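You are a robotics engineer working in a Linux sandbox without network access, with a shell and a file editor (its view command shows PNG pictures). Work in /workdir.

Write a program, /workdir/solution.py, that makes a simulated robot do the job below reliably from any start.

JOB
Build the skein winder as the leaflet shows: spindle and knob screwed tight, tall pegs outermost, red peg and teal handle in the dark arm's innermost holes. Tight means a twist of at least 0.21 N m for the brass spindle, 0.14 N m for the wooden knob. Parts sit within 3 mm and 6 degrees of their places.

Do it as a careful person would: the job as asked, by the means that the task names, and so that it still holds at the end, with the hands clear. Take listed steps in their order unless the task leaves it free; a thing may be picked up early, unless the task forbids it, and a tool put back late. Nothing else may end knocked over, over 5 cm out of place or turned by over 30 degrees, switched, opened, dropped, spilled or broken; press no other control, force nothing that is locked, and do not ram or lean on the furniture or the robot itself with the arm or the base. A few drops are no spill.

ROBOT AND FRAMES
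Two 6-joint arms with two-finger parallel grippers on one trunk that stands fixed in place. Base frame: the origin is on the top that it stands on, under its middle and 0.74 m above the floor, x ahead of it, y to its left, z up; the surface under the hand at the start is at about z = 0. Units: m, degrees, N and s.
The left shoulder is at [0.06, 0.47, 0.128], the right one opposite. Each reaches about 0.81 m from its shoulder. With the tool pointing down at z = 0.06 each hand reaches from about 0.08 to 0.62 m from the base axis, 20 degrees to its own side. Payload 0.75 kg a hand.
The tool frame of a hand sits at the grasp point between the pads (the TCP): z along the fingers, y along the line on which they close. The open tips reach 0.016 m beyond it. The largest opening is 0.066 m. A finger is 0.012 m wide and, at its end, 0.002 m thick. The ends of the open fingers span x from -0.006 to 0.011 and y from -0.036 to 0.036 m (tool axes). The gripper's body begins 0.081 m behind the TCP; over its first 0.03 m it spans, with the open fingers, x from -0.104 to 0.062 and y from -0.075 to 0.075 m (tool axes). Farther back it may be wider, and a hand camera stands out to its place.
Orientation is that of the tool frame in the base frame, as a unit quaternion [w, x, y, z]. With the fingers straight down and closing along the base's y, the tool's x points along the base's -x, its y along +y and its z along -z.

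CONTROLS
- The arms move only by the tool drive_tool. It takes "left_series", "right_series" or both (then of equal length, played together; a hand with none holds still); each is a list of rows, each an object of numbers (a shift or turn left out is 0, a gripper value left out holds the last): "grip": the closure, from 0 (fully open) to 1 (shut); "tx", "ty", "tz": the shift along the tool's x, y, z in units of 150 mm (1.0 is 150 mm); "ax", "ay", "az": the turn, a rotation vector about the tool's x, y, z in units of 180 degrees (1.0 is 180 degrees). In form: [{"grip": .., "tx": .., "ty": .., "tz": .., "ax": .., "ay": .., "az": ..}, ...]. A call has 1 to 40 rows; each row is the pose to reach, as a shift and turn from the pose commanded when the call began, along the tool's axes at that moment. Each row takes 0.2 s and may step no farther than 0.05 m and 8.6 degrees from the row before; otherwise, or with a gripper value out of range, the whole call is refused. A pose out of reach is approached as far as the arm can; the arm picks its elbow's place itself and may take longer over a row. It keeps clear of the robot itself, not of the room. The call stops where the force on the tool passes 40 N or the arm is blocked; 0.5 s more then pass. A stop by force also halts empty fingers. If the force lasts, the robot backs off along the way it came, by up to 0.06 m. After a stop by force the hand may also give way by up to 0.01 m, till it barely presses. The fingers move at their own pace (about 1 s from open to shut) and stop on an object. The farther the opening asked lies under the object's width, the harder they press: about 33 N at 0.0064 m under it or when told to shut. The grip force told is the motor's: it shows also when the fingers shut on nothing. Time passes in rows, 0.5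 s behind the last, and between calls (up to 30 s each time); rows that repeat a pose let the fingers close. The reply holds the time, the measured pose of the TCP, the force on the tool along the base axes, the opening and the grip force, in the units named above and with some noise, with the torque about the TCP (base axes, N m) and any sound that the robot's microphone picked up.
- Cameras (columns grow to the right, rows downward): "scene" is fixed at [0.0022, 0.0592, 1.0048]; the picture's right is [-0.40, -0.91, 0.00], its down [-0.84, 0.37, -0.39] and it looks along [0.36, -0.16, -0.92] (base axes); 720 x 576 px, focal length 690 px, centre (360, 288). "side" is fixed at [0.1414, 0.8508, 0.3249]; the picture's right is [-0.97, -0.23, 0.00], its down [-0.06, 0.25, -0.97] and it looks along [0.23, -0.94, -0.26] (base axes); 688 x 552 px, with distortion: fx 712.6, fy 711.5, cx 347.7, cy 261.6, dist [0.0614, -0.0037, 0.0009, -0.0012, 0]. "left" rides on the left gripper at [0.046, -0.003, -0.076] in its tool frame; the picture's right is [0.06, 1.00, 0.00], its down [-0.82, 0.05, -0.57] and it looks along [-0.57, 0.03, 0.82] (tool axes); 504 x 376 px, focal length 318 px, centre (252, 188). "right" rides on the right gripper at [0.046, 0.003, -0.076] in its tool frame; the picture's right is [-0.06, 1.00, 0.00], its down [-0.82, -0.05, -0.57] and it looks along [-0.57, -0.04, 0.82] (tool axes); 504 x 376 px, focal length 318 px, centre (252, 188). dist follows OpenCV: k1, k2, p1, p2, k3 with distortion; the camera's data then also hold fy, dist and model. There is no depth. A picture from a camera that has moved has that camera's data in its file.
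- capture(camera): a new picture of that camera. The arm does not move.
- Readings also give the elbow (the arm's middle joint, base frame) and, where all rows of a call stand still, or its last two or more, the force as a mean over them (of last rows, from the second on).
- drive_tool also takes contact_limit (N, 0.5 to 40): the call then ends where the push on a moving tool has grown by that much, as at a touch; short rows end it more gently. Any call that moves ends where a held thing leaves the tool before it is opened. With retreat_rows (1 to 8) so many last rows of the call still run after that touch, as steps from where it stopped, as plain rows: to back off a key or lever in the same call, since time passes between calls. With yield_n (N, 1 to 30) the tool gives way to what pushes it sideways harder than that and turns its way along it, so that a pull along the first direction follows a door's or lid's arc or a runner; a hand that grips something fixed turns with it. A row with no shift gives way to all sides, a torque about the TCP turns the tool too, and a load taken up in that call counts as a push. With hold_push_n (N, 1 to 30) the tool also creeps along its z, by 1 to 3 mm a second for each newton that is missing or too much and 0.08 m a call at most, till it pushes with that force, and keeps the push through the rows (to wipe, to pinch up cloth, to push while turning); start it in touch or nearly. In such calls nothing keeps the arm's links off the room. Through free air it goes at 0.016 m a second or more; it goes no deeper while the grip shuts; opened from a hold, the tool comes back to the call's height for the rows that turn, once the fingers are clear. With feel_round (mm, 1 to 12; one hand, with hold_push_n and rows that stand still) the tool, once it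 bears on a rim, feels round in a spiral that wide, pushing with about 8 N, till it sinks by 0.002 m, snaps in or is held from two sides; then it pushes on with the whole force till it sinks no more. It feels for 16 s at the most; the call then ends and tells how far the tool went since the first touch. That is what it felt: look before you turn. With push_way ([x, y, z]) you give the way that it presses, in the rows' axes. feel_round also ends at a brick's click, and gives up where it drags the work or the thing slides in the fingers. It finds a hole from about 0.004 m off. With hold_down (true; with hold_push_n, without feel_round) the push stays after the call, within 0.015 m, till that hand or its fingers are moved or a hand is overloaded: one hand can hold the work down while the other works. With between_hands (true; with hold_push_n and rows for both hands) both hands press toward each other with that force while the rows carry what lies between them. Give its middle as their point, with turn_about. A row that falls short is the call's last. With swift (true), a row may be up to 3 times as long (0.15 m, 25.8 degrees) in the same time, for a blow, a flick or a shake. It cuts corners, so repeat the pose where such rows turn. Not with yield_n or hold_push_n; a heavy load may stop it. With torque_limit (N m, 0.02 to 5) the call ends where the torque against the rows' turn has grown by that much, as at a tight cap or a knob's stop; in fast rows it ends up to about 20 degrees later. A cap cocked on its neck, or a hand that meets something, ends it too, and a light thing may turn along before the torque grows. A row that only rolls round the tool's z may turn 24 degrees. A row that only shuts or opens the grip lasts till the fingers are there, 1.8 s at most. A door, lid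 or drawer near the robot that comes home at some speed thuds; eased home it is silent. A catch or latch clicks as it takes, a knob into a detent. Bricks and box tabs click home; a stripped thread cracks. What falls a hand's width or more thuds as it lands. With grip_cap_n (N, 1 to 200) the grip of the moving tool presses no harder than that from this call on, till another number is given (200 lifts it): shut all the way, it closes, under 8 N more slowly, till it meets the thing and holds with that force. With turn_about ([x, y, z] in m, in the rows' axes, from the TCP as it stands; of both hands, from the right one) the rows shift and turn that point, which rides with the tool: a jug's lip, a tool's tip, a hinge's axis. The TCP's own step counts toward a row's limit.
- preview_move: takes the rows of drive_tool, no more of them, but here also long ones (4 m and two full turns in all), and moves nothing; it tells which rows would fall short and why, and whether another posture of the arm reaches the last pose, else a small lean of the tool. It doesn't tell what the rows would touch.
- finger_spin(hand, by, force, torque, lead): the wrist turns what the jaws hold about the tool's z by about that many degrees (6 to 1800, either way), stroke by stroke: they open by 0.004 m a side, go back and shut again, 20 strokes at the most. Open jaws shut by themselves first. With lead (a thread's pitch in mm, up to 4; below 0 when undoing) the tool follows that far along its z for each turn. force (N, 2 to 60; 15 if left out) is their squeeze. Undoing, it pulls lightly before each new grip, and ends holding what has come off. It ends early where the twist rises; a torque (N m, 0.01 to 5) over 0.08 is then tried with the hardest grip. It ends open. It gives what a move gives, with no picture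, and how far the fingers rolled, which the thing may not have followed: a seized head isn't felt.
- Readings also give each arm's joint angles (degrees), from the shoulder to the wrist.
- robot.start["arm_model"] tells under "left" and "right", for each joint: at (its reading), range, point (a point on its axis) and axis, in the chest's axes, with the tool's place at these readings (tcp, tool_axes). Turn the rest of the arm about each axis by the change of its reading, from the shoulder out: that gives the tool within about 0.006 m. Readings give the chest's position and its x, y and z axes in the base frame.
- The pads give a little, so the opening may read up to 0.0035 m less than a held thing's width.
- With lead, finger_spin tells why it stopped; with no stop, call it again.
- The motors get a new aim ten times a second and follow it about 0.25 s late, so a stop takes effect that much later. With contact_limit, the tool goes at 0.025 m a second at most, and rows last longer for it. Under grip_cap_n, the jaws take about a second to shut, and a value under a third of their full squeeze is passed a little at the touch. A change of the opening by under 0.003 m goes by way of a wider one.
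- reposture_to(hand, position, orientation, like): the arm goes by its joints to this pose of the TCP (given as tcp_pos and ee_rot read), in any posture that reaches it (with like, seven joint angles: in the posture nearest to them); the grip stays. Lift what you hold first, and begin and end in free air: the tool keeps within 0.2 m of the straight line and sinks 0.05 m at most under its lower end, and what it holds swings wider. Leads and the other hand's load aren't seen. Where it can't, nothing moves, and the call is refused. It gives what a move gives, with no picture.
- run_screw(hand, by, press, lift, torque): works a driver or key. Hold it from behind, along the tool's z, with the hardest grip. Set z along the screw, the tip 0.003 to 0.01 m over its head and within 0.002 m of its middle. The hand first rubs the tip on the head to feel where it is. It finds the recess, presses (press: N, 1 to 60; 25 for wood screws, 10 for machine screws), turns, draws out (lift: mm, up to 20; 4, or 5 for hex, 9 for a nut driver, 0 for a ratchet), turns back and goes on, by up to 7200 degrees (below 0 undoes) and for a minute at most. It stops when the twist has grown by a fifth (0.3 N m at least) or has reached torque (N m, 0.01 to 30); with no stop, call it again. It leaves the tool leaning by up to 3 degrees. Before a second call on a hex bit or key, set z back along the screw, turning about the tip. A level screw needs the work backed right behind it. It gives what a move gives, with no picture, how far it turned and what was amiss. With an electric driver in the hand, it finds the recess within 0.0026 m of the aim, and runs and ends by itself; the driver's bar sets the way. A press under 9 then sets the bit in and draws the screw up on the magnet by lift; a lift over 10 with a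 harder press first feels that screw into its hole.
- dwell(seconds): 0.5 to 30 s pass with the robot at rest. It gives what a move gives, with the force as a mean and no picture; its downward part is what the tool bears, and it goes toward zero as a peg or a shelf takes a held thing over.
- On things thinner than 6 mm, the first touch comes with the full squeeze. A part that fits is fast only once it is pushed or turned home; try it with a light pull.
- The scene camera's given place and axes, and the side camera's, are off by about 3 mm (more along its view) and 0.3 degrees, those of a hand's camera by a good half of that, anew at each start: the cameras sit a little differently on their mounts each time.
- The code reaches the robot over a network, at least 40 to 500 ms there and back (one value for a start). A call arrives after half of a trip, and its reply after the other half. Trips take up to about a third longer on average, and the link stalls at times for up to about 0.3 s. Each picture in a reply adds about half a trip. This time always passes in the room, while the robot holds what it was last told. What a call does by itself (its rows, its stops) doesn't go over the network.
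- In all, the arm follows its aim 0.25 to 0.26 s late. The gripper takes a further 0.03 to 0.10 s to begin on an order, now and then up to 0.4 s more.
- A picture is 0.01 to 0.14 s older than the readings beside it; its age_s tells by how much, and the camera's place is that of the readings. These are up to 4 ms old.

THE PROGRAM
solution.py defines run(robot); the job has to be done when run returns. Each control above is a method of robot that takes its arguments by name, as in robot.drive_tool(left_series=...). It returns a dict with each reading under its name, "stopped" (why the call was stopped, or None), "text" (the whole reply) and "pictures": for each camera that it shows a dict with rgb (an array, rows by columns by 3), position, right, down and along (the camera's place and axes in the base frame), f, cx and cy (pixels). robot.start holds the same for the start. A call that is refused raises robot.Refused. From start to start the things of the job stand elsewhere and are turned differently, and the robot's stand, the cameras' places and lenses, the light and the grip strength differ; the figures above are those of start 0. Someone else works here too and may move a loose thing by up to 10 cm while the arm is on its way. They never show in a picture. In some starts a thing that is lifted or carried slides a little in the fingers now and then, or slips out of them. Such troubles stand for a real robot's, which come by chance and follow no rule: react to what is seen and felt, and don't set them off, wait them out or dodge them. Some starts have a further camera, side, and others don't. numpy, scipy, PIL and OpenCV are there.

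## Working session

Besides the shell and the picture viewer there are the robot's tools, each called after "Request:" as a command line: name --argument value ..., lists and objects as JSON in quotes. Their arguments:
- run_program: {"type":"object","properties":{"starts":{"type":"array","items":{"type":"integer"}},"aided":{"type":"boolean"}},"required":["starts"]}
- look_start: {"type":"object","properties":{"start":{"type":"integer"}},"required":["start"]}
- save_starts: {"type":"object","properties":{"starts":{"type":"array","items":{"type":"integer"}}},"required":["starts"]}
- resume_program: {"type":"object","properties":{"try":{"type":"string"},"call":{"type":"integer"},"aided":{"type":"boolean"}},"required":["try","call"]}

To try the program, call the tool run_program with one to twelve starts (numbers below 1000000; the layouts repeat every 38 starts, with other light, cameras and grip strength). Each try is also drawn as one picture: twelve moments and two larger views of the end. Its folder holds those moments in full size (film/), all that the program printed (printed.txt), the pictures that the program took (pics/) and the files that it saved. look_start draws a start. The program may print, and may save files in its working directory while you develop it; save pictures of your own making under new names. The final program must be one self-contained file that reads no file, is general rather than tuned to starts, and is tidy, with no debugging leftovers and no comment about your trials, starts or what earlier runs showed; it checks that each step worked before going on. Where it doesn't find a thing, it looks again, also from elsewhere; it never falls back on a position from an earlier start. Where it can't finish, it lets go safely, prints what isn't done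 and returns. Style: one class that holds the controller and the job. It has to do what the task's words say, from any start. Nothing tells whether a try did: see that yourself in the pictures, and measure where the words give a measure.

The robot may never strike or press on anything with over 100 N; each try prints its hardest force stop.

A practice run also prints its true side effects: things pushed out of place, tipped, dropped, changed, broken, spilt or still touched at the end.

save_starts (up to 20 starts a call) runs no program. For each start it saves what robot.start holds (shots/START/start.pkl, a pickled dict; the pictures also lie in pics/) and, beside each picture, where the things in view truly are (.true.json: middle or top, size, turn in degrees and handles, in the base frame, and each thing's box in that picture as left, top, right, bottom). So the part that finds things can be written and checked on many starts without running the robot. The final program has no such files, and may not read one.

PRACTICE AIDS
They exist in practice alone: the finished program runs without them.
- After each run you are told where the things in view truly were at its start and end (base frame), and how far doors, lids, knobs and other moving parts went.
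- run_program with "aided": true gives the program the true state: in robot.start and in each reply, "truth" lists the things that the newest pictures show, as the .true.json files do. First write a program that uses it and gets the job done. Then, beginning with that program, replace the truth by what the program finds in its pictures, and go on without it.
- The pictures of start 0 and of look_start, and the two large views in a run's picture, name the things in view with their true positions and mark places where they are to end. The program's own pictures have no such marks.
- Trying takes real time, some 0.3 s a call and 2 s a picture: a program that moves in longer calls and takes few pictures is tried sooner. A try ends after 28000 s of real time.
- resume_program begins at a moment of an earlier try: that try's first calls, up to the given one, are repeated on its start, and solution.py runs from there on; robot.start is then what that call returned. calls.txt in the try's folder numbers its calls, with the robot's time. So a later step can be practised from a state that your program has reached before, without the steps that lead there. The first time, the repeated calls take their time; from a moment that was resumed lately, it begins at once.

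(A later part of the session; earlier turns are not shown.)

```bash
cd /workdir; cat src/d_move.py
```

```text
    # ------------------------------------------------------------ moving

    def tool(self, hand):
        return self.pose(hand + " tool")

    def joints_for(self, hand, tool):
        """The true joint angles at which the tool has this pose."""
        return arm_joints(inv(self.pose(hand + " base")) @ tool @ inv(self.nodes[hand + " tool"].local))

    def digest(self, hand, reply, aim):
        """Takes in a reply.  The downward push is read from the shoulder's torque, less its friction.

        After a stop the robot has made the measured pose its commanded one."""
        arm, self.reply = self.arms[hand], reply
        before = arm.reading
        for side in HANDS:
            self.read(side)
        moved = twist_of(inv(before) @ arm.reading)
        self.drift(hand, np.linalg.norm(moved[:3]) + 0.1 * np.linalg.norm(moved[3:]))
        wrist, force = arm_frames(arm.joints)[4][:3, 3], np.array(reply[hand + "_ft_force"])
        lever = np.hypot(*wrist[:2])
        arm.push = force[2] - (force[:2] @ wrist[:2] * wrist[2] / lever + SHOULDER_FRICTION) / lever
        self.halted = reply["stopped"] or "out of reach" in reply["text"] and "it is out of reach"
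        if self.halted:
            aim, arm.way = arm.reading, np.zeros(6)
        arm.aim = aim
        if arm.holds and arm.opening < arm.held_width - 0.007:
            name, arm.holds = arm.holds, None
            self.attach(name, None)
            self.nodes[name].lost, self.last_seen[name] = True, self.middle_of(name)
            raise Setback(f"the {name} is not in the hand")

    def drive(self, hand, aims, step=0.035, rest=0, grip=None, **options):
        """Drives through commanded poses in short rows; tells whether it got through."""
        arm = self.arms[hand]
        rows = []
        for start, end in itertools.pairwise([arm.aim, *aims]):
            way = twist_of(inv(start) @ end)
            count = int(max(np.linalg.norm(way[:3]) / step, np.linalg.norm(way[3:]) / (8 * DEG))) + 1
            rows += [blend(start, end, (k + 1) / count) for k in range(count)]
        rows += rows[-1:] * rest
        while rows:
            twists = [twist_of(inv(arm.aim) @ row) for row in rows[:40]]
            count = next((k for k, twist in enumerate(twists) if np.linalg.norm(twist[3:]) > 2.6), len(twists))
            series = [dict(zip(("tx", "ty", "tz", "ax", "ay", "az"), (twist / ROW_UNITS).tolist()),
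                           **({} if grip is None else {"grip": grip})) for twist in twists[:count]]
            self.digest(hand, self.robot.drive_tool(**{hand + "_series": series}, **options), rows[count - 1])
            if self.halted:
                return False
            rows = rows[count:]
        return True

    def follow(self, hand, path, kick=0.4, gain=1.0, **options):
        """Takes the true tool along a path of joint angles, allowing for the joints' friction."""
        arm = self.arms[hand]
        last = self.joints_for(hand, self.tool(hand))
        aim, aims = arm_joints(inv(frame(SHOULDER[hand])) @ arm.aim), []
        for joints in path:
            change = wrap(joints - last)
            way = np.where(np.abs(change) > 0.03 * DEG, np.sign(change), arm.way)
            aim = aim + gain * change + (way - arm.way) * DEAD_BAND * kick
            aim[2] = max(aim[2], 16 * DEG)
            arm.way, last = way, joints
            aims.append(frame(SHOULDER[hand]) @ arm_frames(aim)[-1])
        return self.drive(hand, aims, **options)

    def line(self, hand, goal, step=0.02, **options):
        """Moves the tool straight to a pose."""
        start = self.tool(hand)
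        way = twist_of(inv(start) @ goal)
        count = int(max(np.linalg.norm(way[:3]) / step, np.linalg.norm(way[3:]) / (5 * DEG))) + 1
        return self.follow(hand, [self.joints_for(hand, blend(start, goal, (k + 1) / count)) for k in range(count)],
                           **options)

    def settle(self, hand, goal, point=(0, 0, 0), within=0.5 * MM, height=1.5 * MM, tries=10):
        """Corrects the tool until a point that it carries is where it would be at the goal."""
        for attempt in range(tries + 1):
            tool = self.tool(hand)
            miss = apply(goal, point) - apply(tool, point)
            askew = np.linalg.norm(twist_of(inv(tool) @ goal)[3:])
            if np.hypot(*miss[:2]) < within and abs(miss[2]) < height and askew < within / MM * 1.2 * DEG:
                return True
            if attempt < tries:
                self.follow(hand, [self.joints_for(hand, goal)], kick=0.33 * 0.9 ** attempt)
        return False

    def turns_to(self, hand, goal, point):
        """Turns of four joints that take a carried point to its place at the goal, and how far each moves it.

        Waist and wrist see to the sideways miss and the heading, the shoulder to the height."""
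        tool = self.tool(hand)
        spot = apply(tool, point)
        twists = self.locate(hand)[1][:, self.nodes[hand + " joints"].rows]
        effects = np.vstack([twists[:3] + np.cross(twists[3:].T, spot).T, twists[5] * 0.04])
        miss = np.r_[apply(goal, point) - spot, twist_of(goal @ inv(tool))[5] * 0.04]
        levers = np.linalg.norm(effects, axis=0)
        third = max((4, 3, 2), key=lambda k: abs(np.linalg.det(effects[:, [0, 1, k, 5]])) / levers[k] * (k + 4))
        turns = np.zeros(6)
        turns[[0, 1, third, 5]] = np.linalg.solve(effects[:, [0, 1, third, 5]], miss)
        return turns, np.abs(turns) * levers

    def trim(self, hand, goal, point, within=0.45 * MM, tries=8):
        """Sets waist and wrist so that the shoulder alone, which spoils no aim, can finish the move."""
        for _ in range(tries):
            turns, ways = self.turns_to(hand, goal, point)
            wanted = (ways > within) & (np.arange(6) != 1)
            joints = self.joints_for(hand, self.tool(hand)) + turns * wanted
            if not wanted.any() or not self.follow(hand, [joints], kick=0.1, gain=0.8):
                return

    def dip(self, hand, distance, step=0.004):
        """Lowers the command by the shoulder alone."""
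        arm = self.arms[hand]
        aim = arm_joints(inv(frame(SHOULDER[hand])) @ arm.aim)
        aim[1] += distance / np.hypot(*(arm.reading[:3, 3] - SHOULDER[hand])[:2])
        arm.way = np.where(np.arange(6) == 1, float(distance > 0), arm.way)
        self.drive(hand, [frame(SHOULDER[hand]) @ arm_frames(aim)[-1]], step=step)

    def bear(self, hand, force):
        """Presses down with about this force; a little below zero takes the weight off."""
        for _ in range(int(4 + abs(force) / 5)):
            missing = force - self.arms[hand].push
            if abs(missing) < 1.8:
                return
            self.dip(hand, np.clip(missing / STIFFNESS, -0.008, 0.004))

    def set_fingers(self, hand, opening):
        grip = float(np.clip(1 - opening / FULL_OPENING, 0, 1))
        self.drive(hand, [self.arms[hand].aim], rest=1, grip=grip)

    # ------------------------------------------------------------ keeping clear

    def things(self, skip):
        """Points on the furniture and on all parts but these."""
        return np.vstack([self.fixtures, self.clutter]
                         + [apply(self.pose(name), SHAPES[name].cloud) for name in self.parts() if name not in skip])

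    def body_of(self, hand, tool):
        """Points on the hand and its forearm at a tool pose."""
        wrist = self.pose(hand + " base") @ arm_frames(self.joints_for(hand, tool))[3]
        return np.vstack([apply(wrist, FOREARM_CLOUD), apply(tool, HAND_CLOUD)])

    def obstacles(self, hand, skip=()):
        """Points on everything that this hand and its load must not touch; an idle hand can make way."""
        other, points = OTHER[hand], self.things({*skip, self.arms[hand].holds})
        busy = self.arms[other].holds or self.arms[other].steadies
        return np.vstack([points, self.body_of(other, self.tool(other))]) if busy else points

    def reach(self, hand, tool):
        """The joint angles for a tool pose, or None if the arm cannot take it with room to spare."""
        joints, (low, high) = self.joints_for(hand, tool), JOINT_RANGE + self.nodes[hand + " joints"].local
        return None if (joints < low).any() or (joints > high).any() or self.elbow_out(hand, joints) else joints

    @staticmethod
    def elbow_out(hand, joints):
        """Whether the upper arm leans out over the side of the table."""
        return np.sin(joints[1]) * np.sin(joints[0]) * np.sign(SHOULDER[hand][1]) > 0.22

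    def clearance(self, tool, opening, points, load=None):
        """The room around the hand; the fingers and the load, given as (shape, pose in the tool), need less."""
        local = apply(inv(tool), points)
        local = local[((local - [0, 0, -0.07]) ** 2).sum(1) < 0.26 ** 2]
        palm = apply(tool, np.vstack([piece.points for piece in PALM]))
        room = [0.06, palm[:, 2].min(), palm[:, 1].min() - TABLE[0][1] + 0.01]
        if len(local):
            room += [distance_to(piece, local) for piece in PALM]
            room += [distance_to(piece, local - [0, side * opening / 2, 0]) + 0.008
                     for side in FINGERS for piece in FINGERS[side]]
        if load:
            shape, place = load
            body = apply(tool @ place, shape.box.points)
            room += [distance_to(shape.box, apply(inv(tool @ place), points)) + 0.008, body[:, 1].min() - TABLE[0][1]]
        return min(room)

    def forearm_room(self, hand, joints, points):
        """The room around the forearm at these joint angles."""
        x, y, z = apply(inv(self.pose(hand + " base") @ arm_frames(joints)[3]), points).T
        return np.sqrt((x - np.clip(x, -FOREARM, 0)) ** 2 + y ** 2 + z ** 2).min() - FOREARM_RADIUS

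    def load_of(self, hand):
        name = self.arms[hand].holds
        return name and (SHAPES[name], self.nodes[name].local)

    def lowest(self, hand, tool):
        """The height of the lowest point of the fingers and their load."""
        load = self.load_of(hand)
        below = [apply(tool @ load[1], load[0].box.points)[:, 2].min()] if load else []
        return min([*apply(tool, TIP_EDGE)[:, 2], *below])

    def raised(self, hand, tool, rise):
        """The tool lifted, and drawn in or let out as far as the arm's reach demands."""
        outward = np.r_[(tool[:3, 3] - SHOULDER[hand])[:2], 0]
        outward /= np.linalg.norm(outward)
        for move in sorted(np.arange(-0.16, 0.17, 0.02), key=abs):
            pose = frame(outward * move + [0, 0, rise]) @ tool
            if self.reach(hand, pose) is not None:
                return pose
        return shift(z=rise) @ tool

    def route(self, hand, goal, rises, swing):
        """Joint angles for the legs up, across and down; swing pushes the middle of the way outward."""
        start = self.tool(hand)
        tops = [self.raised(hand, pose, rise) for pose, rise in zip((start, goal), rises)]
        up, down = ([self.joints_for(hand, blend(low, top, share))
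                     for share in np.linspace(0, 1, int(np.ceil(rise / 0.025)) + 1)]
                    for low, top, rise in zip((start, goal), tops, rises))
        first, last = up[-1], down[-1]
        shares = np.linspace(0, 1, int(np.max(np.abs(last - first) * [0.5, 0.5, 0.4, 0.2, 0.2, 0.2]) / 0.025) + 3)
        across = [first + (last - first) * s + swing * np.sin(np.pi * s) * np.array([0, 1, -1.3, 0, 0.3, 0])
                  for s in shares[1:]]
        bounds = np.vstack([up[0], down[0], JOINT_RANGE + self.nodes[hand + " joints"].local])
        return [[np.clip(joints, bounds.min(0), bounds.max(0)) for joints in leg]
                for leg in (up[1:], across, down[::-1] if rises[1] else [])]

    def plan_way(self, hand, goal, openings):
        """The lowest way to a pose in free air that keeps well clear of everything, with the openings on its legs."""
        points = np.vstack([self.things([self.arms[hand].holds]), self.body_of(OTHER[hand], self.tool(OTHER[hand]))])
        base, ends, load = self.pose(hand + " base"), (self.tool(hand), goal), self.load_of(hand)

        def shortfall(joints, opening):
            tool = base @ arm_frames(joints)[-1]
            room = min(self.clearance(tool, opening, points, load), self.lowest(hand, tool) + 0.008,
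                       self.forearm_room(hand, joints, points))
            return max(AMPLE_ROOM - room, 0.03 * self.elbow_out(hand, joints)) ** 2

        best, floors = None, [self.lowest(hand, pose) for pose in ends]
        for level, swing in itertools.product(min(floors) + np.arange(0, 0.25, 0.03), (0, 0.25, -0.25)):
            legs = self.route(hand, goal, [max(level - floor, 0) for floor in floors], swing)
            up, across, down = (sum(shortfall(joints, opening) for joints in leg)
                                for leg, opening in zip(legs, openings))
            cost = across + 0.1 * (up + down)
            if best is None or cost < 0.9 * best[0]:
                best = cost, legs, across
            if across < (2 * MM) ** 2:
                break
        if best[2] > 0.012 ** 2: self.step_note("way %.0f" % (best[2] ** 0.5 / MM), hand, None)
        return best[1]

    def travel(self, hand, goal, opening=FULL_OPENING):
        """Takes the tool to a pose in free air; an empty hand sets its fingers once it has risen."""
        arm = self.arms[hand]
        opening = arm.opening if arm.holds else opening
        for _ in range(3):
            up, across, down = self.plan_way(hand, goal, (arm.opening, opening, opening))
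            legs = [(up + across, None), (down, None)]
            if not arm.holds and abs(opening - arm.opening) > 0.003:
                legs[:1] = (up, None), (across, 1 - opening / FULL_OPENING)
            if all(self.follow(hand, leg, rest=1, grip=grip) for leg, grip in legs if leg):
                self.settle(hand, goal, within=3 * MM, height=4 * MM, tries=2)
                return
            if self.reply["stopped"]:
                break
        raise Setback(f"the {hand} arm was stopped on its way: {self.halted}")

    def park(self, hand):
        goal = pointing(SHOULDER[hand] + [0.2, 0.03, 0.14], 0)
        if np.linalg.norm((self.tool(hand) - goal)[:3, 3]) > 0.03:
            self.travel(hand, goal)

    def park_both(self):
        for hand in HANDS:
            self.park(hand)

    def view_from(self, hand, point, distance, swivel=0.0, lean=10 * DEG):
        """Takes a picture of a point from about this distance, with the wrist turned about this way."""
        outward, points, best = heading(point - SHOULDER[hand]), self.obstacles(hand), None
        ray = np.array([-0.36, 0, 0.93])
        for yaw, tilt, more in itertools.product(np.arange(-120, 121, 30) * DEG, np.arange(-15, 61, 15) * DEG,
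                                                 (0, 0.05, 0.1, 0.17)):
            cost = abs(yaw - swivel) * 0.5 + abs(tilt - lean) + 6 * more
            tool = pointing(point, outward + yaw, tilt) @ frame(-ray * (distance + more) - LENS[hand])
            if (best is None or cost < best[0]) and self.reach(hand, tool) is not None:
                room = min(self.clearance(tool, FULL_OPENING, points, self.load_of(hand)), self.lowest(hand, tool))
                if min(room, self.forearm_room(hand, self.joints_for(hand, tool), points)) > AMPLE_ROOM:
                    best = cost, tool
        if best is None:
            return None
        self.travel(hand, best[1])
        return self.look(hand)
```

```bash
cd /workdir; sed -n 1,280p src/e_skill.py
```

```text
    # ------------------------------------------------------------ picking

    def stance(self, hand, tool, opening, points, load=None, steepness=0.45):
        """The cost of working at a tool pose and of rising from it, infinite if that cannot be done."""
        leeway = 0.008 if self.arms[hand].holds else 0
        upright = tool[2, 2] < -steepness and apply(tool, TIP_EDGE)[:, 2].min() > -leeway
        joints = self.reach(hand, tool) if upright else None
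        if joints is None or self.reach(hand, shift(z=0.055 if load else 0.025) @ tool) is None:
            return np.inf
        poses = [tool, shift(z=0.04) @ tool] + [tool @ shift(z=-0.028)] * bool(tool[2, 2] > -0.9)
        room = min(self.forearm_room(hand, joints, points),
                   *(self.clearance(pose, opening, points, load) for pose in poses))
        if room < 0.006 - leeway:
            return np.inf
        return (3 * max(0, 1 - room / AMPLE_ROOM) ** 2 + 0.25 * abs(joints[5]) + 0.2 * abs(joints[3])
                + 2 * max(0, 0.6 - joints[4]) + 4 * max(0, 1 - joints[2]) + 0.5 * (1 + tool[2, 2]))

    def spins(self, hand, name, pose, hold, points, opening, carried):
        """The turns that leave a part looking the same, as (cost, angle): the one that suits the arm best first."""
        angles = np.arange(0, 360, 15) * DEG
        if name in BARS or name in WASHERS and self.nodes[name].parent == "board" and not carried:
            angles = np.add.outer((0, np.pi), (0,) if name in BARS else np.arange(-30, 31, 15) * DEG).ravel()
        elif abs(pose[2, 2]) < 0.7:
            angles = heading(pose[2]) - heading(hold[:3, 1]) + np.array([-1, 1]) * np.pi / 2
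        load = (SHAPES[name], inv(hold)) if carried else None
        stiff = 0.4 * (carried and name in PEGS)
        return sorted((self.stance(hand, pose @ turn("z", angle) @ hold, opening, points, load)
                       + stiff * abs(np.sin(angle)), angle) for angle in angles)

    def spins_for(self, hand, step):
        """The turns of the held part at its place, the best first."""
        name, points = step.part, self.obstacles(hand, self.bed_of(step))
        return self.spins(hand, name, self.pose(step.on) @ step.place, inv(self.nodes[name].local), points,
                          2 * SHAPES[name].side + NARROW_GAP, True)

    def holder_of(self, name):
        return next((hand for hand in HANDS if self.nodes[name].parent == hand + " tool"), None)

    def target(self, step):
        """Where the part is to end, also if what bears it is not in place yet."""
        bearer = next((other for other in self.steps if other.part == step.on and step.on not in self.built), None)
        return (self.target(bearer) if bearer else self.pose(step.on)) @ step.place

    def plan_pick(self, step):
        """The hand, grasp (in the part's frame) and opening that suit both picking the part up and putting it in."""
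        name, target = step.part, self.target(step)
        if hand := self.holder_of(name):
            return SimpleNamespace(cost=self.spins_for(hand, step)[0][0], hand=hand, grasp=None)
        best, width, parent = SimpleNamespace(cost=np.inf), 2 * SHAPES[name].side, self.nodes[name].parent
        from_above = step.on and (name == "knob" or name == "spindle" and parent == step.on)
        droops = name in TALL_PEGS and self.pose(name)[2, 2] < 0.7
        for hand in HANDS:
            here = self.obstacles(hand, [name, *(self.bed_of(step) if parent in self.built else [])])
            there = self.obstacles(hand, [name, *self.bed_of(step)])
            holds = enumerate(holds_on(name)[:1 if from_above else None])
            for gap, (kind, (cost, hold)) in itertools.product((WIDE_GAP, NARROW_GAP), holds):
                cost += 1.5 * (gap == NARROW_GAP) + max(self.tries[name, hand, kind] - 1, 0)
                cost += 5 * (droops and hold[2, 3] > 0.08)
                if cost < best.cost:
                    pick, spin = self.spins(hand, name, self.pose(name), hold, here, width + gap, False)[0]
                    cost += pick
                if cost < best.cost:
                    cost += self.spins(hand, name, target, hold, there, width + NARROW_GAP, True)[0][0]
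                if cost < best.cost:
                    best = SimpleNamespace(cost=cost, hand=hand, kind=kind, grasp=turn("z", spin) @ hold,
                                           opening=width + gap)
        return best

    def confirm(self, hand, name):
        """Makes sure by a picture that a part is where the plan has it."""
        view = self.look(hand)
        if not view.seen.get(name) and not self.track(view, name, 3):
            if not self.holder_of(name):
                self.lose(name)
            raise Setback(f"the {name} is not where it was")
        self.last_seen[name] = self.middle_of(name)

    def close_in(self, hand, goal, stages):
        """Brings the open fingers toward a grasp, along the tool's axis."""
        for away in stages:
            self.line(hand, goal @ shift(z=-away), step=0.006)
            self.settle(hand, goal @ shift(z=-away), within=2 * MM, height=1.5 * MM + away / 4, tries=3)

    def close_on(self, hand, goal, stages):
        self.close_in(hand, goal, stages)
        self.trim(hand, shift(z=(self.tool(hand) - goal)[2, 3]) @ goal, [0, 0, 0.008])
        self.set_fingers(hand, 0)

    def grip(self, name, plan):
        hand, grasp = plan.hand, plan.grasp
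        self.tries[name, hand, plan.kind] += 1
        if not self.holder_of(name):
            self.park(OTHER[hand])
        back = self.pose(name) @ grasp @ shift(z=-0.055)
        if self.reach(hand, back) is None or self.clearance(back, FULL_OPENING, self.obstacles(hand)) < 0.012:
            back = self.raised(hand, self.pose(name) @ grasp, 0.04)
        self.travel(hand, back)
        self.confirm(hand, name)
        self.set_fingers(hand, plan.opening)
        self.close_in(hand, self.pose(name) @ grasp, (0.028,))
        self.confirm(hand, name)
        self.close_on(hand, self.pose(name) @ grasp, (0.012, 0))
        self.take_hold(hand, name, grasp)

    def take_hold(self, hand, name, grasp):
        """The shut fingers have centred the part and squared it to themselves."""
        arm = self.arms[hand]
        if not -0.0075 < arm.opening - width_in(name, grasp) < 0.003:
            self.shake(name, 3)
            raise Setback(f"the fingers missed the {name}")
        arm.holds, arm.held_width = name, arm.opening
        self.attach(name, hand + " tool")
        node = self.nodes[name]
        across = node.local[:3, :3] @ grasp[:3, 1]
        node.local = screw(np.r_[0, 0, 0, np.cross(across, [0, 1, 0])]) @ node.local
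        node.local = shift(y=-apply(node.local, grasp[:3, 3])[1]) @ node.local
        self.loosen(name, self.tool(hand), spread((0.4, 0.15, 0.5), (0.4, 0.6, 0.3)), keep=(1, 0, 1, 0, 1, 0))

    def lift(self, hand, height):
        """Raises the hand, straight up as far as the arm allows."""
        start = self.tool(hand)
        poses = [self.raised(hand, start, rise) for rise in np.linspace(0, height, int(height / 0.008) + 2)[1:]]
        self.follow(hand, [self.joints_for(hand, pose) for pose in poses], step=0.01, rest=1)

    # ------------------------------------------------------------ turning a bar over

    def wrong_way_up(self, name):
        hand = self.holder_of(name)
        return self.pose(name)[:3, 2] @ (-self.tool(hand)[:3, 2] if hand else [0, 0, 1]) < 0.6

    def first_grasps(self, name, holds):
        """The ways to get a bar off the table by whatever face is up, as (cost, hand, grasp)."""
        if hand := self.holder_of(name):
            return [(0, hand, inv(self.nodes[name].local))]
        face, points = inv(self.pose(name)) @ self.footprint(name), self.things([name])
        grasps = [face @ shift(along) @ hold for hold in holds for along in (0, -0.07 * np.sign(hold[0, 3]))]
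        return [(self.stance(hand, self.pose(name) @ grasp, width_in(name, grasp) + WIDE_GAP, points), hand, grasp)
                for hand in HANDS for grasp in grasps]

    def plan_handover(self, name):
        """Plans for the giving and the taking hand, whose tools meet leaning equally toward each other."""
        holds = [turn("z", spin) @ hold for spin in (0, np.pi) for _, hold in holds_on(name)[-5:]]
        best, points = (np.inf, None, None), self.things([name])
        for (pick, hand, first), second in itertools.product(self.first_grasps(name, holds), holds):
            if pick > best[0] or first[:3, 2] @ second[:3, 2] < -0.9:
                continue
            give, take = (SimpleNamespace(hand=side, grasp=grasp, kind=None, opening=width_in(name, grasp) + WIDE_GAP)
                          for side, grasp in ((hand, first), (OTHER[hand], second)))
            axes = [(first + second)[:3, 2], (second - first)[:3, 2]]
            attitude = Rotation.align_vectors([(0, 0, -1), (0, np.sign(SHOULDER[hand][1]), 0)], axes)[0].as_matrix()
            for spot in itertools.product((0.2, 0.28), (0,), (0.28, 0.34)):
                meeting = frame(spot, attitude) @ frame(-(first + second)[:3, 3] / 2)
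                load = SHAPES[name], inv(first)
                cost = pick + self.stance(hand, meeting @ first, give.opening, points, load, steepness=0)
                if cost < best[0]:
                    beside = np.vstack([points, self.body_of(hand, meeting @ first)])
                    cost += self.stance(take.hand, meeting @ second, take.opening, beside, steepness=0)
                if cost < best[0]:
                    best, give.meeting = (cost, give, take), meeting
        if np.isinf(best[0]):
            raise Setback(f"the {name} cannot be turned over")
        return best[1:]

    def turn_over(self, name):
        """Passes a bar that is the wrong way up to the other hand, which takes it by its top."""
        give, take = self.plan_handover(name)
        self.step_note("handover %s %s %s" % (give.hand, twist_of(give.grasp).round(2), twist_of(take.grasp).round(2)), "left", None)
        if not self.holder_of(name):
            self.grip(name, give)
            self.lift(give.hand, 0.035)
            self.look(give.hand)
        self.park(take.hand)
        self.travel(give.hand, give.meeting @ give.grasp)
        try:
            self.grip(name, take)
        finally:
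            hand = give.hand if self.arms[take.hand].holds else take.hand
            self.arms[hand].holds = None
            self.set_fingers(hand, FULL_OPENING)
            self.line(hand, self.tool(hand) @ shift(z=-0.06), step=0.01)
            self.park(hand)
        self.look(take.hand)

    # ------------------------------------------------------------ placing

    def goal_for(self, step, lift=0.0, aside=(0, 0)):
        """The tool pose that puts the held part so far above its place."""
        return self.pose(step.on) @ shift(*aside, lift) @ step.place @ step.spin @ inv(self.nodes[step.part].local)

    def height_of(self, step):
        return (self.pose(step.part) - self.pose(step.on) @ step.place)[2, 3]

    def carry(self, hand, step):
        """Brings the held part over its place, turned as suits the arm."""
        if not self.arms[OTHER[hand]].steadies:
            cost, spin = self.spins_for(hand, step)[0]
            if np.isinf(cost):
                raise Setback(f"there is no room for the {step.part}")
            step.spin = turn("z", spin)
        self.travel(hand, self.goal_for(step, step.gate + 0.03))

    def bed_of(self, step):
        """The parts that the hand may come close to in this step."""
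        return [name for name in self.built if name not in PEGS and step.on]

    def sink(self, hand, step, force, spot, lowest):
        """Lowers the held part to a height or until it bears with this force; keeps it on aim while it is free."""
        arm = self.arms[hand]
        for count in range(30):
            height = self.height_of(step)
            if count == 0 or height > step.gate + 0.002 and abs(arm.push) < TOUCH and step.on:
                self.trim(hand, self.goal_for(step, min(height, step.gate), spot), self.nodes[step.part].local[:3, 3])
            if arm.push > force and count or self.height_of(step) < lowest + MM:
                return
            if height > step.gate - 0.003 or arm.push > TOUCH or step.part in PEGS:
                self.dip(hand, 0.002 if abs(arm.push) < TOUCH else 0.003)
            else:
                self.line(hand, shift(z=-0.004) @ self.tool(hand), step=0.002, kick=0)

    def sits(self, step, height):
        """Whether the part is upright at its place and at most so far above it."""
        name = step.part
        pose, place = self.pose(name), self.pose(step.on) @ step.place
        aside, tilt = 1.5 if name == "knob" else 3.5, 9
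        if name in PEGS:
            aside, tilt = (10, 9) if self.holder_of(name) else (3.5, 6)
        return (-0.005 < self.height_of(step) < height and np.hypot(*(pose - place)[:2, 3]) < aside * MM
                and pose[:3, 2] @ place[:3, 2] > np.cos(tilt * DEG))

    def peek(self, hand, step):
        """Looks at the spindle from one side, as the pale arm in the hand hides it from straight above."""
        points, arm = self.obstacles(hand, self.bed_of(step)), self.arms[hand]
        above = self.goal_for(step, step.gate + 0.025)
        sides = [pose for y in (-0.04, 0.04) if self.reach(hand, pose := above @ shift(-0.02, y)) is not None]
        self.line(hand, max(sides, key=lambda pose: self.clearance(pose, arm.opening, points, self.load_of(hand)),
                            default=above))
        seen = self.sight_joint(hand, step)
        self.line(hand, self.goal_for(step, step.gate + 0.025))
        return seen

    def poise(self, hand, step):
        """The tool pose just over the place.  A peg leans back by as much as the shoulder will tip it going down."""
        if step.part not in PEGS:
            return self.goal_for(step, step.gate + 0.008)
        goal = self.goal_for(step, step.gate + 0.011)
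        pin = (goal @ self.nodes[step.part].local)[:3, 3]
        out = (pin - SHOULDER[hand]) * [1, 1, 0]
        return screw(np.r_[pin, np.cross(out, [0, 0, step.gate + 0.007]) / (out @ out)]) @ frame(-pin) @ goal

    def align(self, hand, step):
        """Brings a held peg that sticks in its hole into line with the hole."""
        self.line(hand, self.goal_for(step, self.height_of(step)), step=0.002)

    def hover(self, hand, step):
        """Holds the part just over its place, by pictures of both."""
        if self.height_of(step) < step.gate + 0.005:
            self.bear(hand, SLACK)
            self.lift(hand, step.gate + 0.018 - self.height_of(step))
        peeked = step.part == "pale arm" and self.peek(hand, step)
        if not peeked and self.sight_joint(hand, step) is False:
            raise Setback("the winder is not where it was")
        self.line(hand, self.poise(hand, step), step=0.004)
        if not self.sight_joint(hand, step, 0.1 if peeked else 1) and step.on and not peeked:
            raise Setback("the winder cannot be seen")
        self.step_note("hover", hand, step)

    def seat(self, hand, step):
        """Lowers the held part into its place; where it bears on a rim, tries again and then the spots around."""
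        name = step.part
        for attempt, spot in enumerate(SEARCH):
            entered = self.height_of(step) < step.gate - 0.004
            if entered and name in PEGS:
                self.align(hand, step)
            if not entered or attempt % (5 if name in WASHERS else 3) == 0:
                self.hover(hand, step)
            self.sink(hand, step, min(5 + attempt, 10), spot, 0.001 if name in PEGS and step.on else -0.006)
            self.step_note("sunk", hand, step)
            if step.on is None:
                return
```

```bash
cd /workdir; sed -n 281,545p src/e_skill.py
```

```text
            if self.arms[hand].push > 1.5:
                self.bear(hand, 1.5)
            self.sight_joint(hand, step)
            self.step_note("seen", hand, step)
            if self.sits(step, step.snug + attempt * MM * (0.6 if name in WASHERS else 0.4 * (name in BARS))):
                return
        raise Setback(f"the {name} does not go in")

    def sight_joint(self, hand, step, boldness=1.0):
        """Takes a picture of the held part and of the work under it: True if that is seen, False if it is missing."""
        if step.on:
            self.shake(step.on, 1.5 if step.part in PEGS else boldness)
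        view = self.look(hand)
        if view.seen.get(step.part) is False and not self.find_slipped(view, step.part):
            if step.on and self.height_of(step) > step.gate + 0.015:
                raise Setback(f"the {step.part} has slipped in the fingers")
        bars = [name for name in self.built[::-1] if name in BARS and step.on]
        if any(view.seen.get(name) or self.track(view, name, 4 * boldness) for name in bars):
            return True
        return False if False in map(view.seen.get, bars) else None

    def step_note(self, *a):
        pass

    def let_go(self, hand, step):
        """Takes the weight off the held part and opens the fingers as far as there is room."""
        name, width = step.part, 2 * SHAPES[step.part].side
        if name not in PEGS or step.on is None:
            self.bear(hand, SLACK)
        tool, points = self.tool(hand), self.obstacles(hand, self.bed_of(step))
        gap = next((gap for gap in (0.03, WIDE_GAP) if self.clearance(tool, width + gap, points) > 0.012), NARROW_GAP)
        self.attach(name, step.on)
        self.arms[hand].holds = None
        self.set_fingers(hand, width + gap)

    def release(self, hand, step):
        """Leaves the held part at its place and checks by a picture how it sits."""
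        name = step.part
        self.let_go(hand, step)
        if step.on:
            sunk = self.height_of(step) if name in TIGHT else 0
            tilt = 4 if name in WASHERS or name in PEGS else 1
            self.add(name, step.on, shift(z=sunk) @ step.place @ step.spin, spread((0.5, 0.5, 2), (tilt, tilt, 0.5)))
        else:
            place = self.pose(name) @ inv(step.place @ step.spin)
            self.add(name, None, shift(*place[:2, 3]) @ turn("z", heading(place[:3, 0])) @ step.place @ step.spin,
                     np.zeros(6))
        self.shake(name)
        top = apply(self.pose(name), SHAPES[name].cloud)[:, 2].max()
        if self.tool(hand)[2, 2] > -0.9:
            self.line(hand, self.tool(hand) @ shift(z=-0.025), step=0.008)
        self.lift(hand, max(top + 0.012 - self.lowest(hand, self.tool(hand)), 0.035))
        self.confirm(hand, name)
        self.step_note("released", hand, step)
        if step.on and not self.sits(step, step.play):
            raise Setback(f"the {name} does not sit as it should")

    # ------------------------------------------------------------ steadying

    def press_poses(self, inserting):
        """The ways to hold the winder's arms down, as (cost, part, spot on it, turn of the tool).

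        A peg is pressed from straight above, or at most from outside: a push from the side would cock it."""
        yaws, origin = heading(self.pose("pale arm")[:3, 0]) + np.arange(0, 360, 22.5) * DEG, np.zeros(3)
        spots = [(0, 0.075, (0, 25, 45, 60)), (1.5 if inserting else -1.5, 0.038, (0, 10))]
        for name, (cost, radius, leans), side in itertools.product(("pale arm", "dark arm"), spots, (-1, 1)):
            for yaw, lean in itertools.product(yaws, leans):
                yield cost, name, (side * radius, 0, SHAPES[name].top), pointing(origin, yaw, lean * DEG)
        for name in TALL_PEGS.keys() & self.built if inserting else ():
            top, outward = np.array([0, 0, SHAPES[name].top]), heading((self.pose(name) - self.pose("spindle"))[:3, 3])
            inner = top - 0.002 * (inv(self.pose(name)) @ turn("z", outward))[:3, 0]
            for yaw in yaws:
                yield 1, name, top, pointing(origin, yaw)
            for side, lean in itertools.product((-1, 1), (15 * DEG, 30 * DEG)):
                yield 3 + lean, name, inner, pointing(origin, outward + side * np.pi / 2) @ turn("x", -side * lean)

    def over(self, press, height):
        """The tool pose so far over the spot to press on."""
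        return frame(apply(self.pose(press.part), press.spot) + [0, 0, height]) @ press.attitude @ shift(z=-FINGER_TIP)

    def workings(self, hand, step):
        """The ways in which the hand can put its peg in, as (cost, turn of the peg, points that the arm fills)."""
        if step is None:
            yield 0, None, cKDTree(self.body_of(hand, self.tool(hand)))
        for cost, spin in self.spins_for(hand, step) if step else []:
            if np.isfinite(cost):
                step.spin = turn("z", spin)
                body = [self.body_of(hand, self.goal_for(step, lift)) for lift in (0, 0.04)]
                yield cost, step.spin, cKDTree(np.vstack(body))

    def plan_press(self, hand, step, poses):
        """The one of these ways to press that keeps farthest from the pegs and the other hand; or None."""
        workings, options = list(self.workings(OTHER[hand], step)), []
        pegs = {name: apply(self.pose(name), SHAPES[name].cloud) for name in PEGS if name in self.built}
        if step:
            pegs[step.part] = apply(self.pose(step.on) @ step.place, SHAPES[step.part].cloud)
        points = self.obstacles(hand, [*BARS, *pegs])
        for cost, name, spot, attitude in poses:
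            press = SimpleNamespace(part=name, spot=spot, attitude=attitude)
            goal, others = self.over(press, 0.004), np.vstack([self.fixtures, *(pegs[n] for n in pegs if n != name)])
            cost += self.stance(hand, goal, PRESS_OPENING, points)
            if np.isinf(cost):
                continue
            room = min(self.clearance(shift(z=rise) @ goal, PRESS_OPENING, others) for rise in (-0.006, 0.04, 0.08))
            body = self.body_of(hand, goal)
            for more, spin, tree in workings if room > 0.02 else ():
                gap = min(tree.query(body, distance_upper_bound=0.07)[0].min(), 0.07)
                if gap > (0.028 if len(pegs) > 1 else 0.045):
                    total = cost + more + 80 * (0.07 - gap) + 100 * max(AMPLE_ROOM - room, 0)
                    options.append(SimpleNamespace(**vars(press), spin=spin, cost=total, gap=gap, room=room))
        return min(options, key=lambda option: option.cost, default=None)

    def steady(self, hand, step=None, poses=None):
        """Presses on the winder's arms, or on a tall peg that is in, while the other hand puts a peg in.

        Left to themselves the arms tip at a touch, spring back and rattle their pegs out."""
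        self.park(OTHER[hand])
        press = self.plan_press(hand, step, poses or self.press_poses(step is not None))
        if press is None:
            self.step_note("steady NONE", hand, None)
            return False
        if step:
            step.spin = press.spin
        self.step_note("steady %s %s %.0f c%.1f g%.0f r%.0f l%.0f" % (hand[0], press.part[:2] + press.part[-1], press.spot[0] / MM, press.cost, press.gap / MM, press.room / MM, np.arccos(-press.attitude[2, 2]) / DEG), hand, None)
        self.travel(hand, self.over(press, 0.035), PRESS_OPENING)
        self.press(hand, press)
        self.look(hand)
        return True

    def press(self, hand, press):
        """Bears on the spot under the fingertips, which tips the winder's arms as far as they go."""
        arm = self.arms[hand]
        arm.steadies, press.height = press, apply(self.pose(press.part), press.spot)[2]
        for height in (0.014, 0.006):
            self.shake(press.part)
            if press.part in PEGS:
                self.loosen(press.part, self.pose(press.part), spread(0, (1.5, 1.5, 0)))
            if self.look(hand).seen.get(press.part) is False and press.part in PEGS and height > 0.01:
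                raise Setback(f"the {press.part} is not where it was")
            self.line(hand, self.over(press, height), step=0.004)
        self.trim(hand, self.over(press, 0), [0, 0, FINGER_TIP], within=0.8 * MM)
        toward = apply(inv(self.pose("spindle")) @ self.pose(press.part), press.spot) * [1, 1, 0]
        lever = np.linalg.norm(toward)
        for _ in range(25):
            depth = press.height - self.lowest(hand, self.tool(hand))
            if depth > 0.018:
                raise Setback(f"the {press.part} is not under the fingers")
            if depth > -0.003 and arm.push > PRESS_MOMENT / lever + 3 * (depth < 0.03 * lever):
                break
            self.dip(hand, 0.003 if depth < 0 or lever < 0.1 else 0.002, step=0.002)
        self.tip_arms(np.cross([0, 0, (1.8 + 20 * lever) * DEG], toward) / lever)
        self.step_note("pressed d%.1f P%.1f" % (depth / MM, arm.push), hand, None)

    def tip_arms(self, tilt):
        spun = turn("z", heading(self.nodes["pale arm"].local[:3, 0]))
        self.add("pale arm", "spindle", screw(np.r_[0, 0, 0.041, tilt]) @ spun, spread(0.4, 1))

    def rocking(self):
        """Whether the winder moves between two pictures."""
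        first = self.view_of("scene", self.robot.capture(camera="scene")["pictures"]["scene"])
        self.robot.dwell(seconds=0.5)
        second = self.view_of("scene", self.robot.capture(camera="scene")["pictures"]["scene"])
        change = cv2.GaussianBlur(first.tone - second.tone, (0, 0), 1.5)
        change = np.abs(change - np.median(change, (0, 1))).max(2)
        winder = (self.covered(second, self.built) > 0) & (second.blind == 0)
        self.step_note("stir %.3f" % np.percentile(change[winder], 98), "left", None)
        return winder.any() and np.percentile(change[winder], 98) > 0.055

    def let_up(self, hand):
        """Eases the fingers off the winder.  A peg under them is first drawn upright, so that it does not snap back."""
        arm, press = self.arms[hand], self.arms[hand].steadies
        if press.part in PEGS and arm.push > 1 and press.height - self.lowest(hand, self.tool(hand)) < 0.016:
            self.shake(press.part)
            self.look(hand)
            tips = apply(self.tool(hand), [0, 0, FINGER_TIP])
            upright = shift(*(self.pose(press.part)[:3, 3] - tips)[:2]) @ self.tool(hand)
            self.step_note("upright %s" % ((upright - self.tool(hand))[:2, 3] / MM).round(1), hand, None)
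            self.trim(hand, upright, [0, 0, FINGER_TIP], within=2.5 * MM, tries=4)
        for _ in range(6):
            if self.lowest(hand, self.tool(hand)) < press.height + 0.009:
                self.dip(hand, -0.012, step=0.001)
        self.tip_arms(np.zeros(3))
        arm.steadies = None
        self.lift(hand, 0.03)

    def calm(self):
        """Takes the steadying hand off the winder and brings its arms to rest; tells whether they were rocking."""
        for attempt in range(4):
            for hand in HANDS:
                if self.arms[hand].steadies:
                    self.park(OTHER[hand])
                    self.let_up(hand)
            if attempt == 3 or not set(PEGS) & set(self.built) or not self.rocking():
                return attempt > 0
            self.find_winder(self.look("scene"))
            any(self.steady(hand) for hand in HANDS if not self.arms[hand].holds)

    def right_peg(self, name):
        """Presses on a peg that sticks askew in its hole and draws it upright; pulling on it would lift the winder."""
        top, middle = np.array([0, 0, SHAPES[name].top]), self.middle_of(name)
        poses = [(0, name, top, pointing((0, 0, 0), yaw)) for yaw in np.arange(0, 360, 22.5) * DEG]
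        any(self.steady(hand, None, poses) for hand in self.nearest_hands(middle) if not self.arms[hand].holds)
        self.calm()

    # ------------------------------------------------------------ screwing

    def roll(self, hand, angle, step, rest=0, **options):
        """Turns the last joint alone; tells whether it got through."""
        count = int(abs(angle) / (150 * DEG)) + 1
        shares = np.pad(np.linspace(0, angle / count, int(abs(angle) / count / step) + 2)[1:], (0, rest), "edge")
        for _ in range(count):
            reply = self.robot.drive_tool(**{hand + "_series": [{"az": share / np.pi} for share in shares]}, **options)
            self.digest(hand, reply, self.arms[hand].aim @ turn("z", angle / count))
            if self.halted:
                return False
        return True

    def regrip(self, hand, step):
        """Lets go of a part that stands in its thread, winds the wrist back and grips the part again."""
        name, arm = step.part, self.arms[hand]
        self.let_go(hand, step)
        self.add(name, step.on, step.place @ shift(z=self.height_of(step)), spread((0.3, 0.3, 1), 0.3))
        self.line(hand, shift(z=0.012) @ self.tool(hand))
        self.roll(hand, -ROLL_SPAN - arm.joints[5], 22 * DEG)
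        self.shake(step.on)
        self.look(hand)
        grasp = frame(self.pose(name)[:3, 3]) @ turn("z", heading(-self.tool(hand)[:3, 0])) @ holds_on(name)[0][1]
        self.close_on(hand, grasp, (0,))
        arm.holds = name
        self.attach(name, hand + " tool")
        self.step_note("regripped", hand, step)

    def screw_home(self, hand, step):
        """Runs the held part down its thread, stroke by stroke, and tightens it; tells whether it got tight."""
        arm = self.arms[hand]
        for _ in range(14):
            self.bear(hand, 5)
            stopped = not self.roll(hand, ROLL_SPAN - arm.joints[5], 8 * DEG, torque_limit=0.1)
            self.regrip(hand, step)
            if stopped:
                if self.tighten(hand, TIGHT[step.part] + 0.11):
                    return True
                self.regrip(hand, step)
        return False

    def tighten(self, hand, twist):
        """Turns on in small steps, bearing down so that the foot cannot turn along, until the twist is reached."""
        felt, lags = [0], []
        for count in range(25):
            if count % 5 == 0:
                self.bear(hand, 18 + 0.4 * count)
            self.roll(hand, 4 * DEG, 2 * DEG, rest=4)
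            felt.append(self.reply[hand + "_ft_torque"][2])
            lags.append("%.2f/%.1f" % (felt[-1], (arm_joints(inv(frame(SHOULDER[hand])) @ self.arms[hand].aim)[5] - self.arms[hand].joints[5]) / DEG))
            if min(felt[-2:]) > twist:
                break
        self.step_note("tight %s" % " ".join(lags), hand, None)
        self.roll(hand, -twist_of(inv(self.arms[hand].reading) @ self.arms[hand].aim)[5], 2 * DEG)
        return min(felt[-2:]) > twist
```

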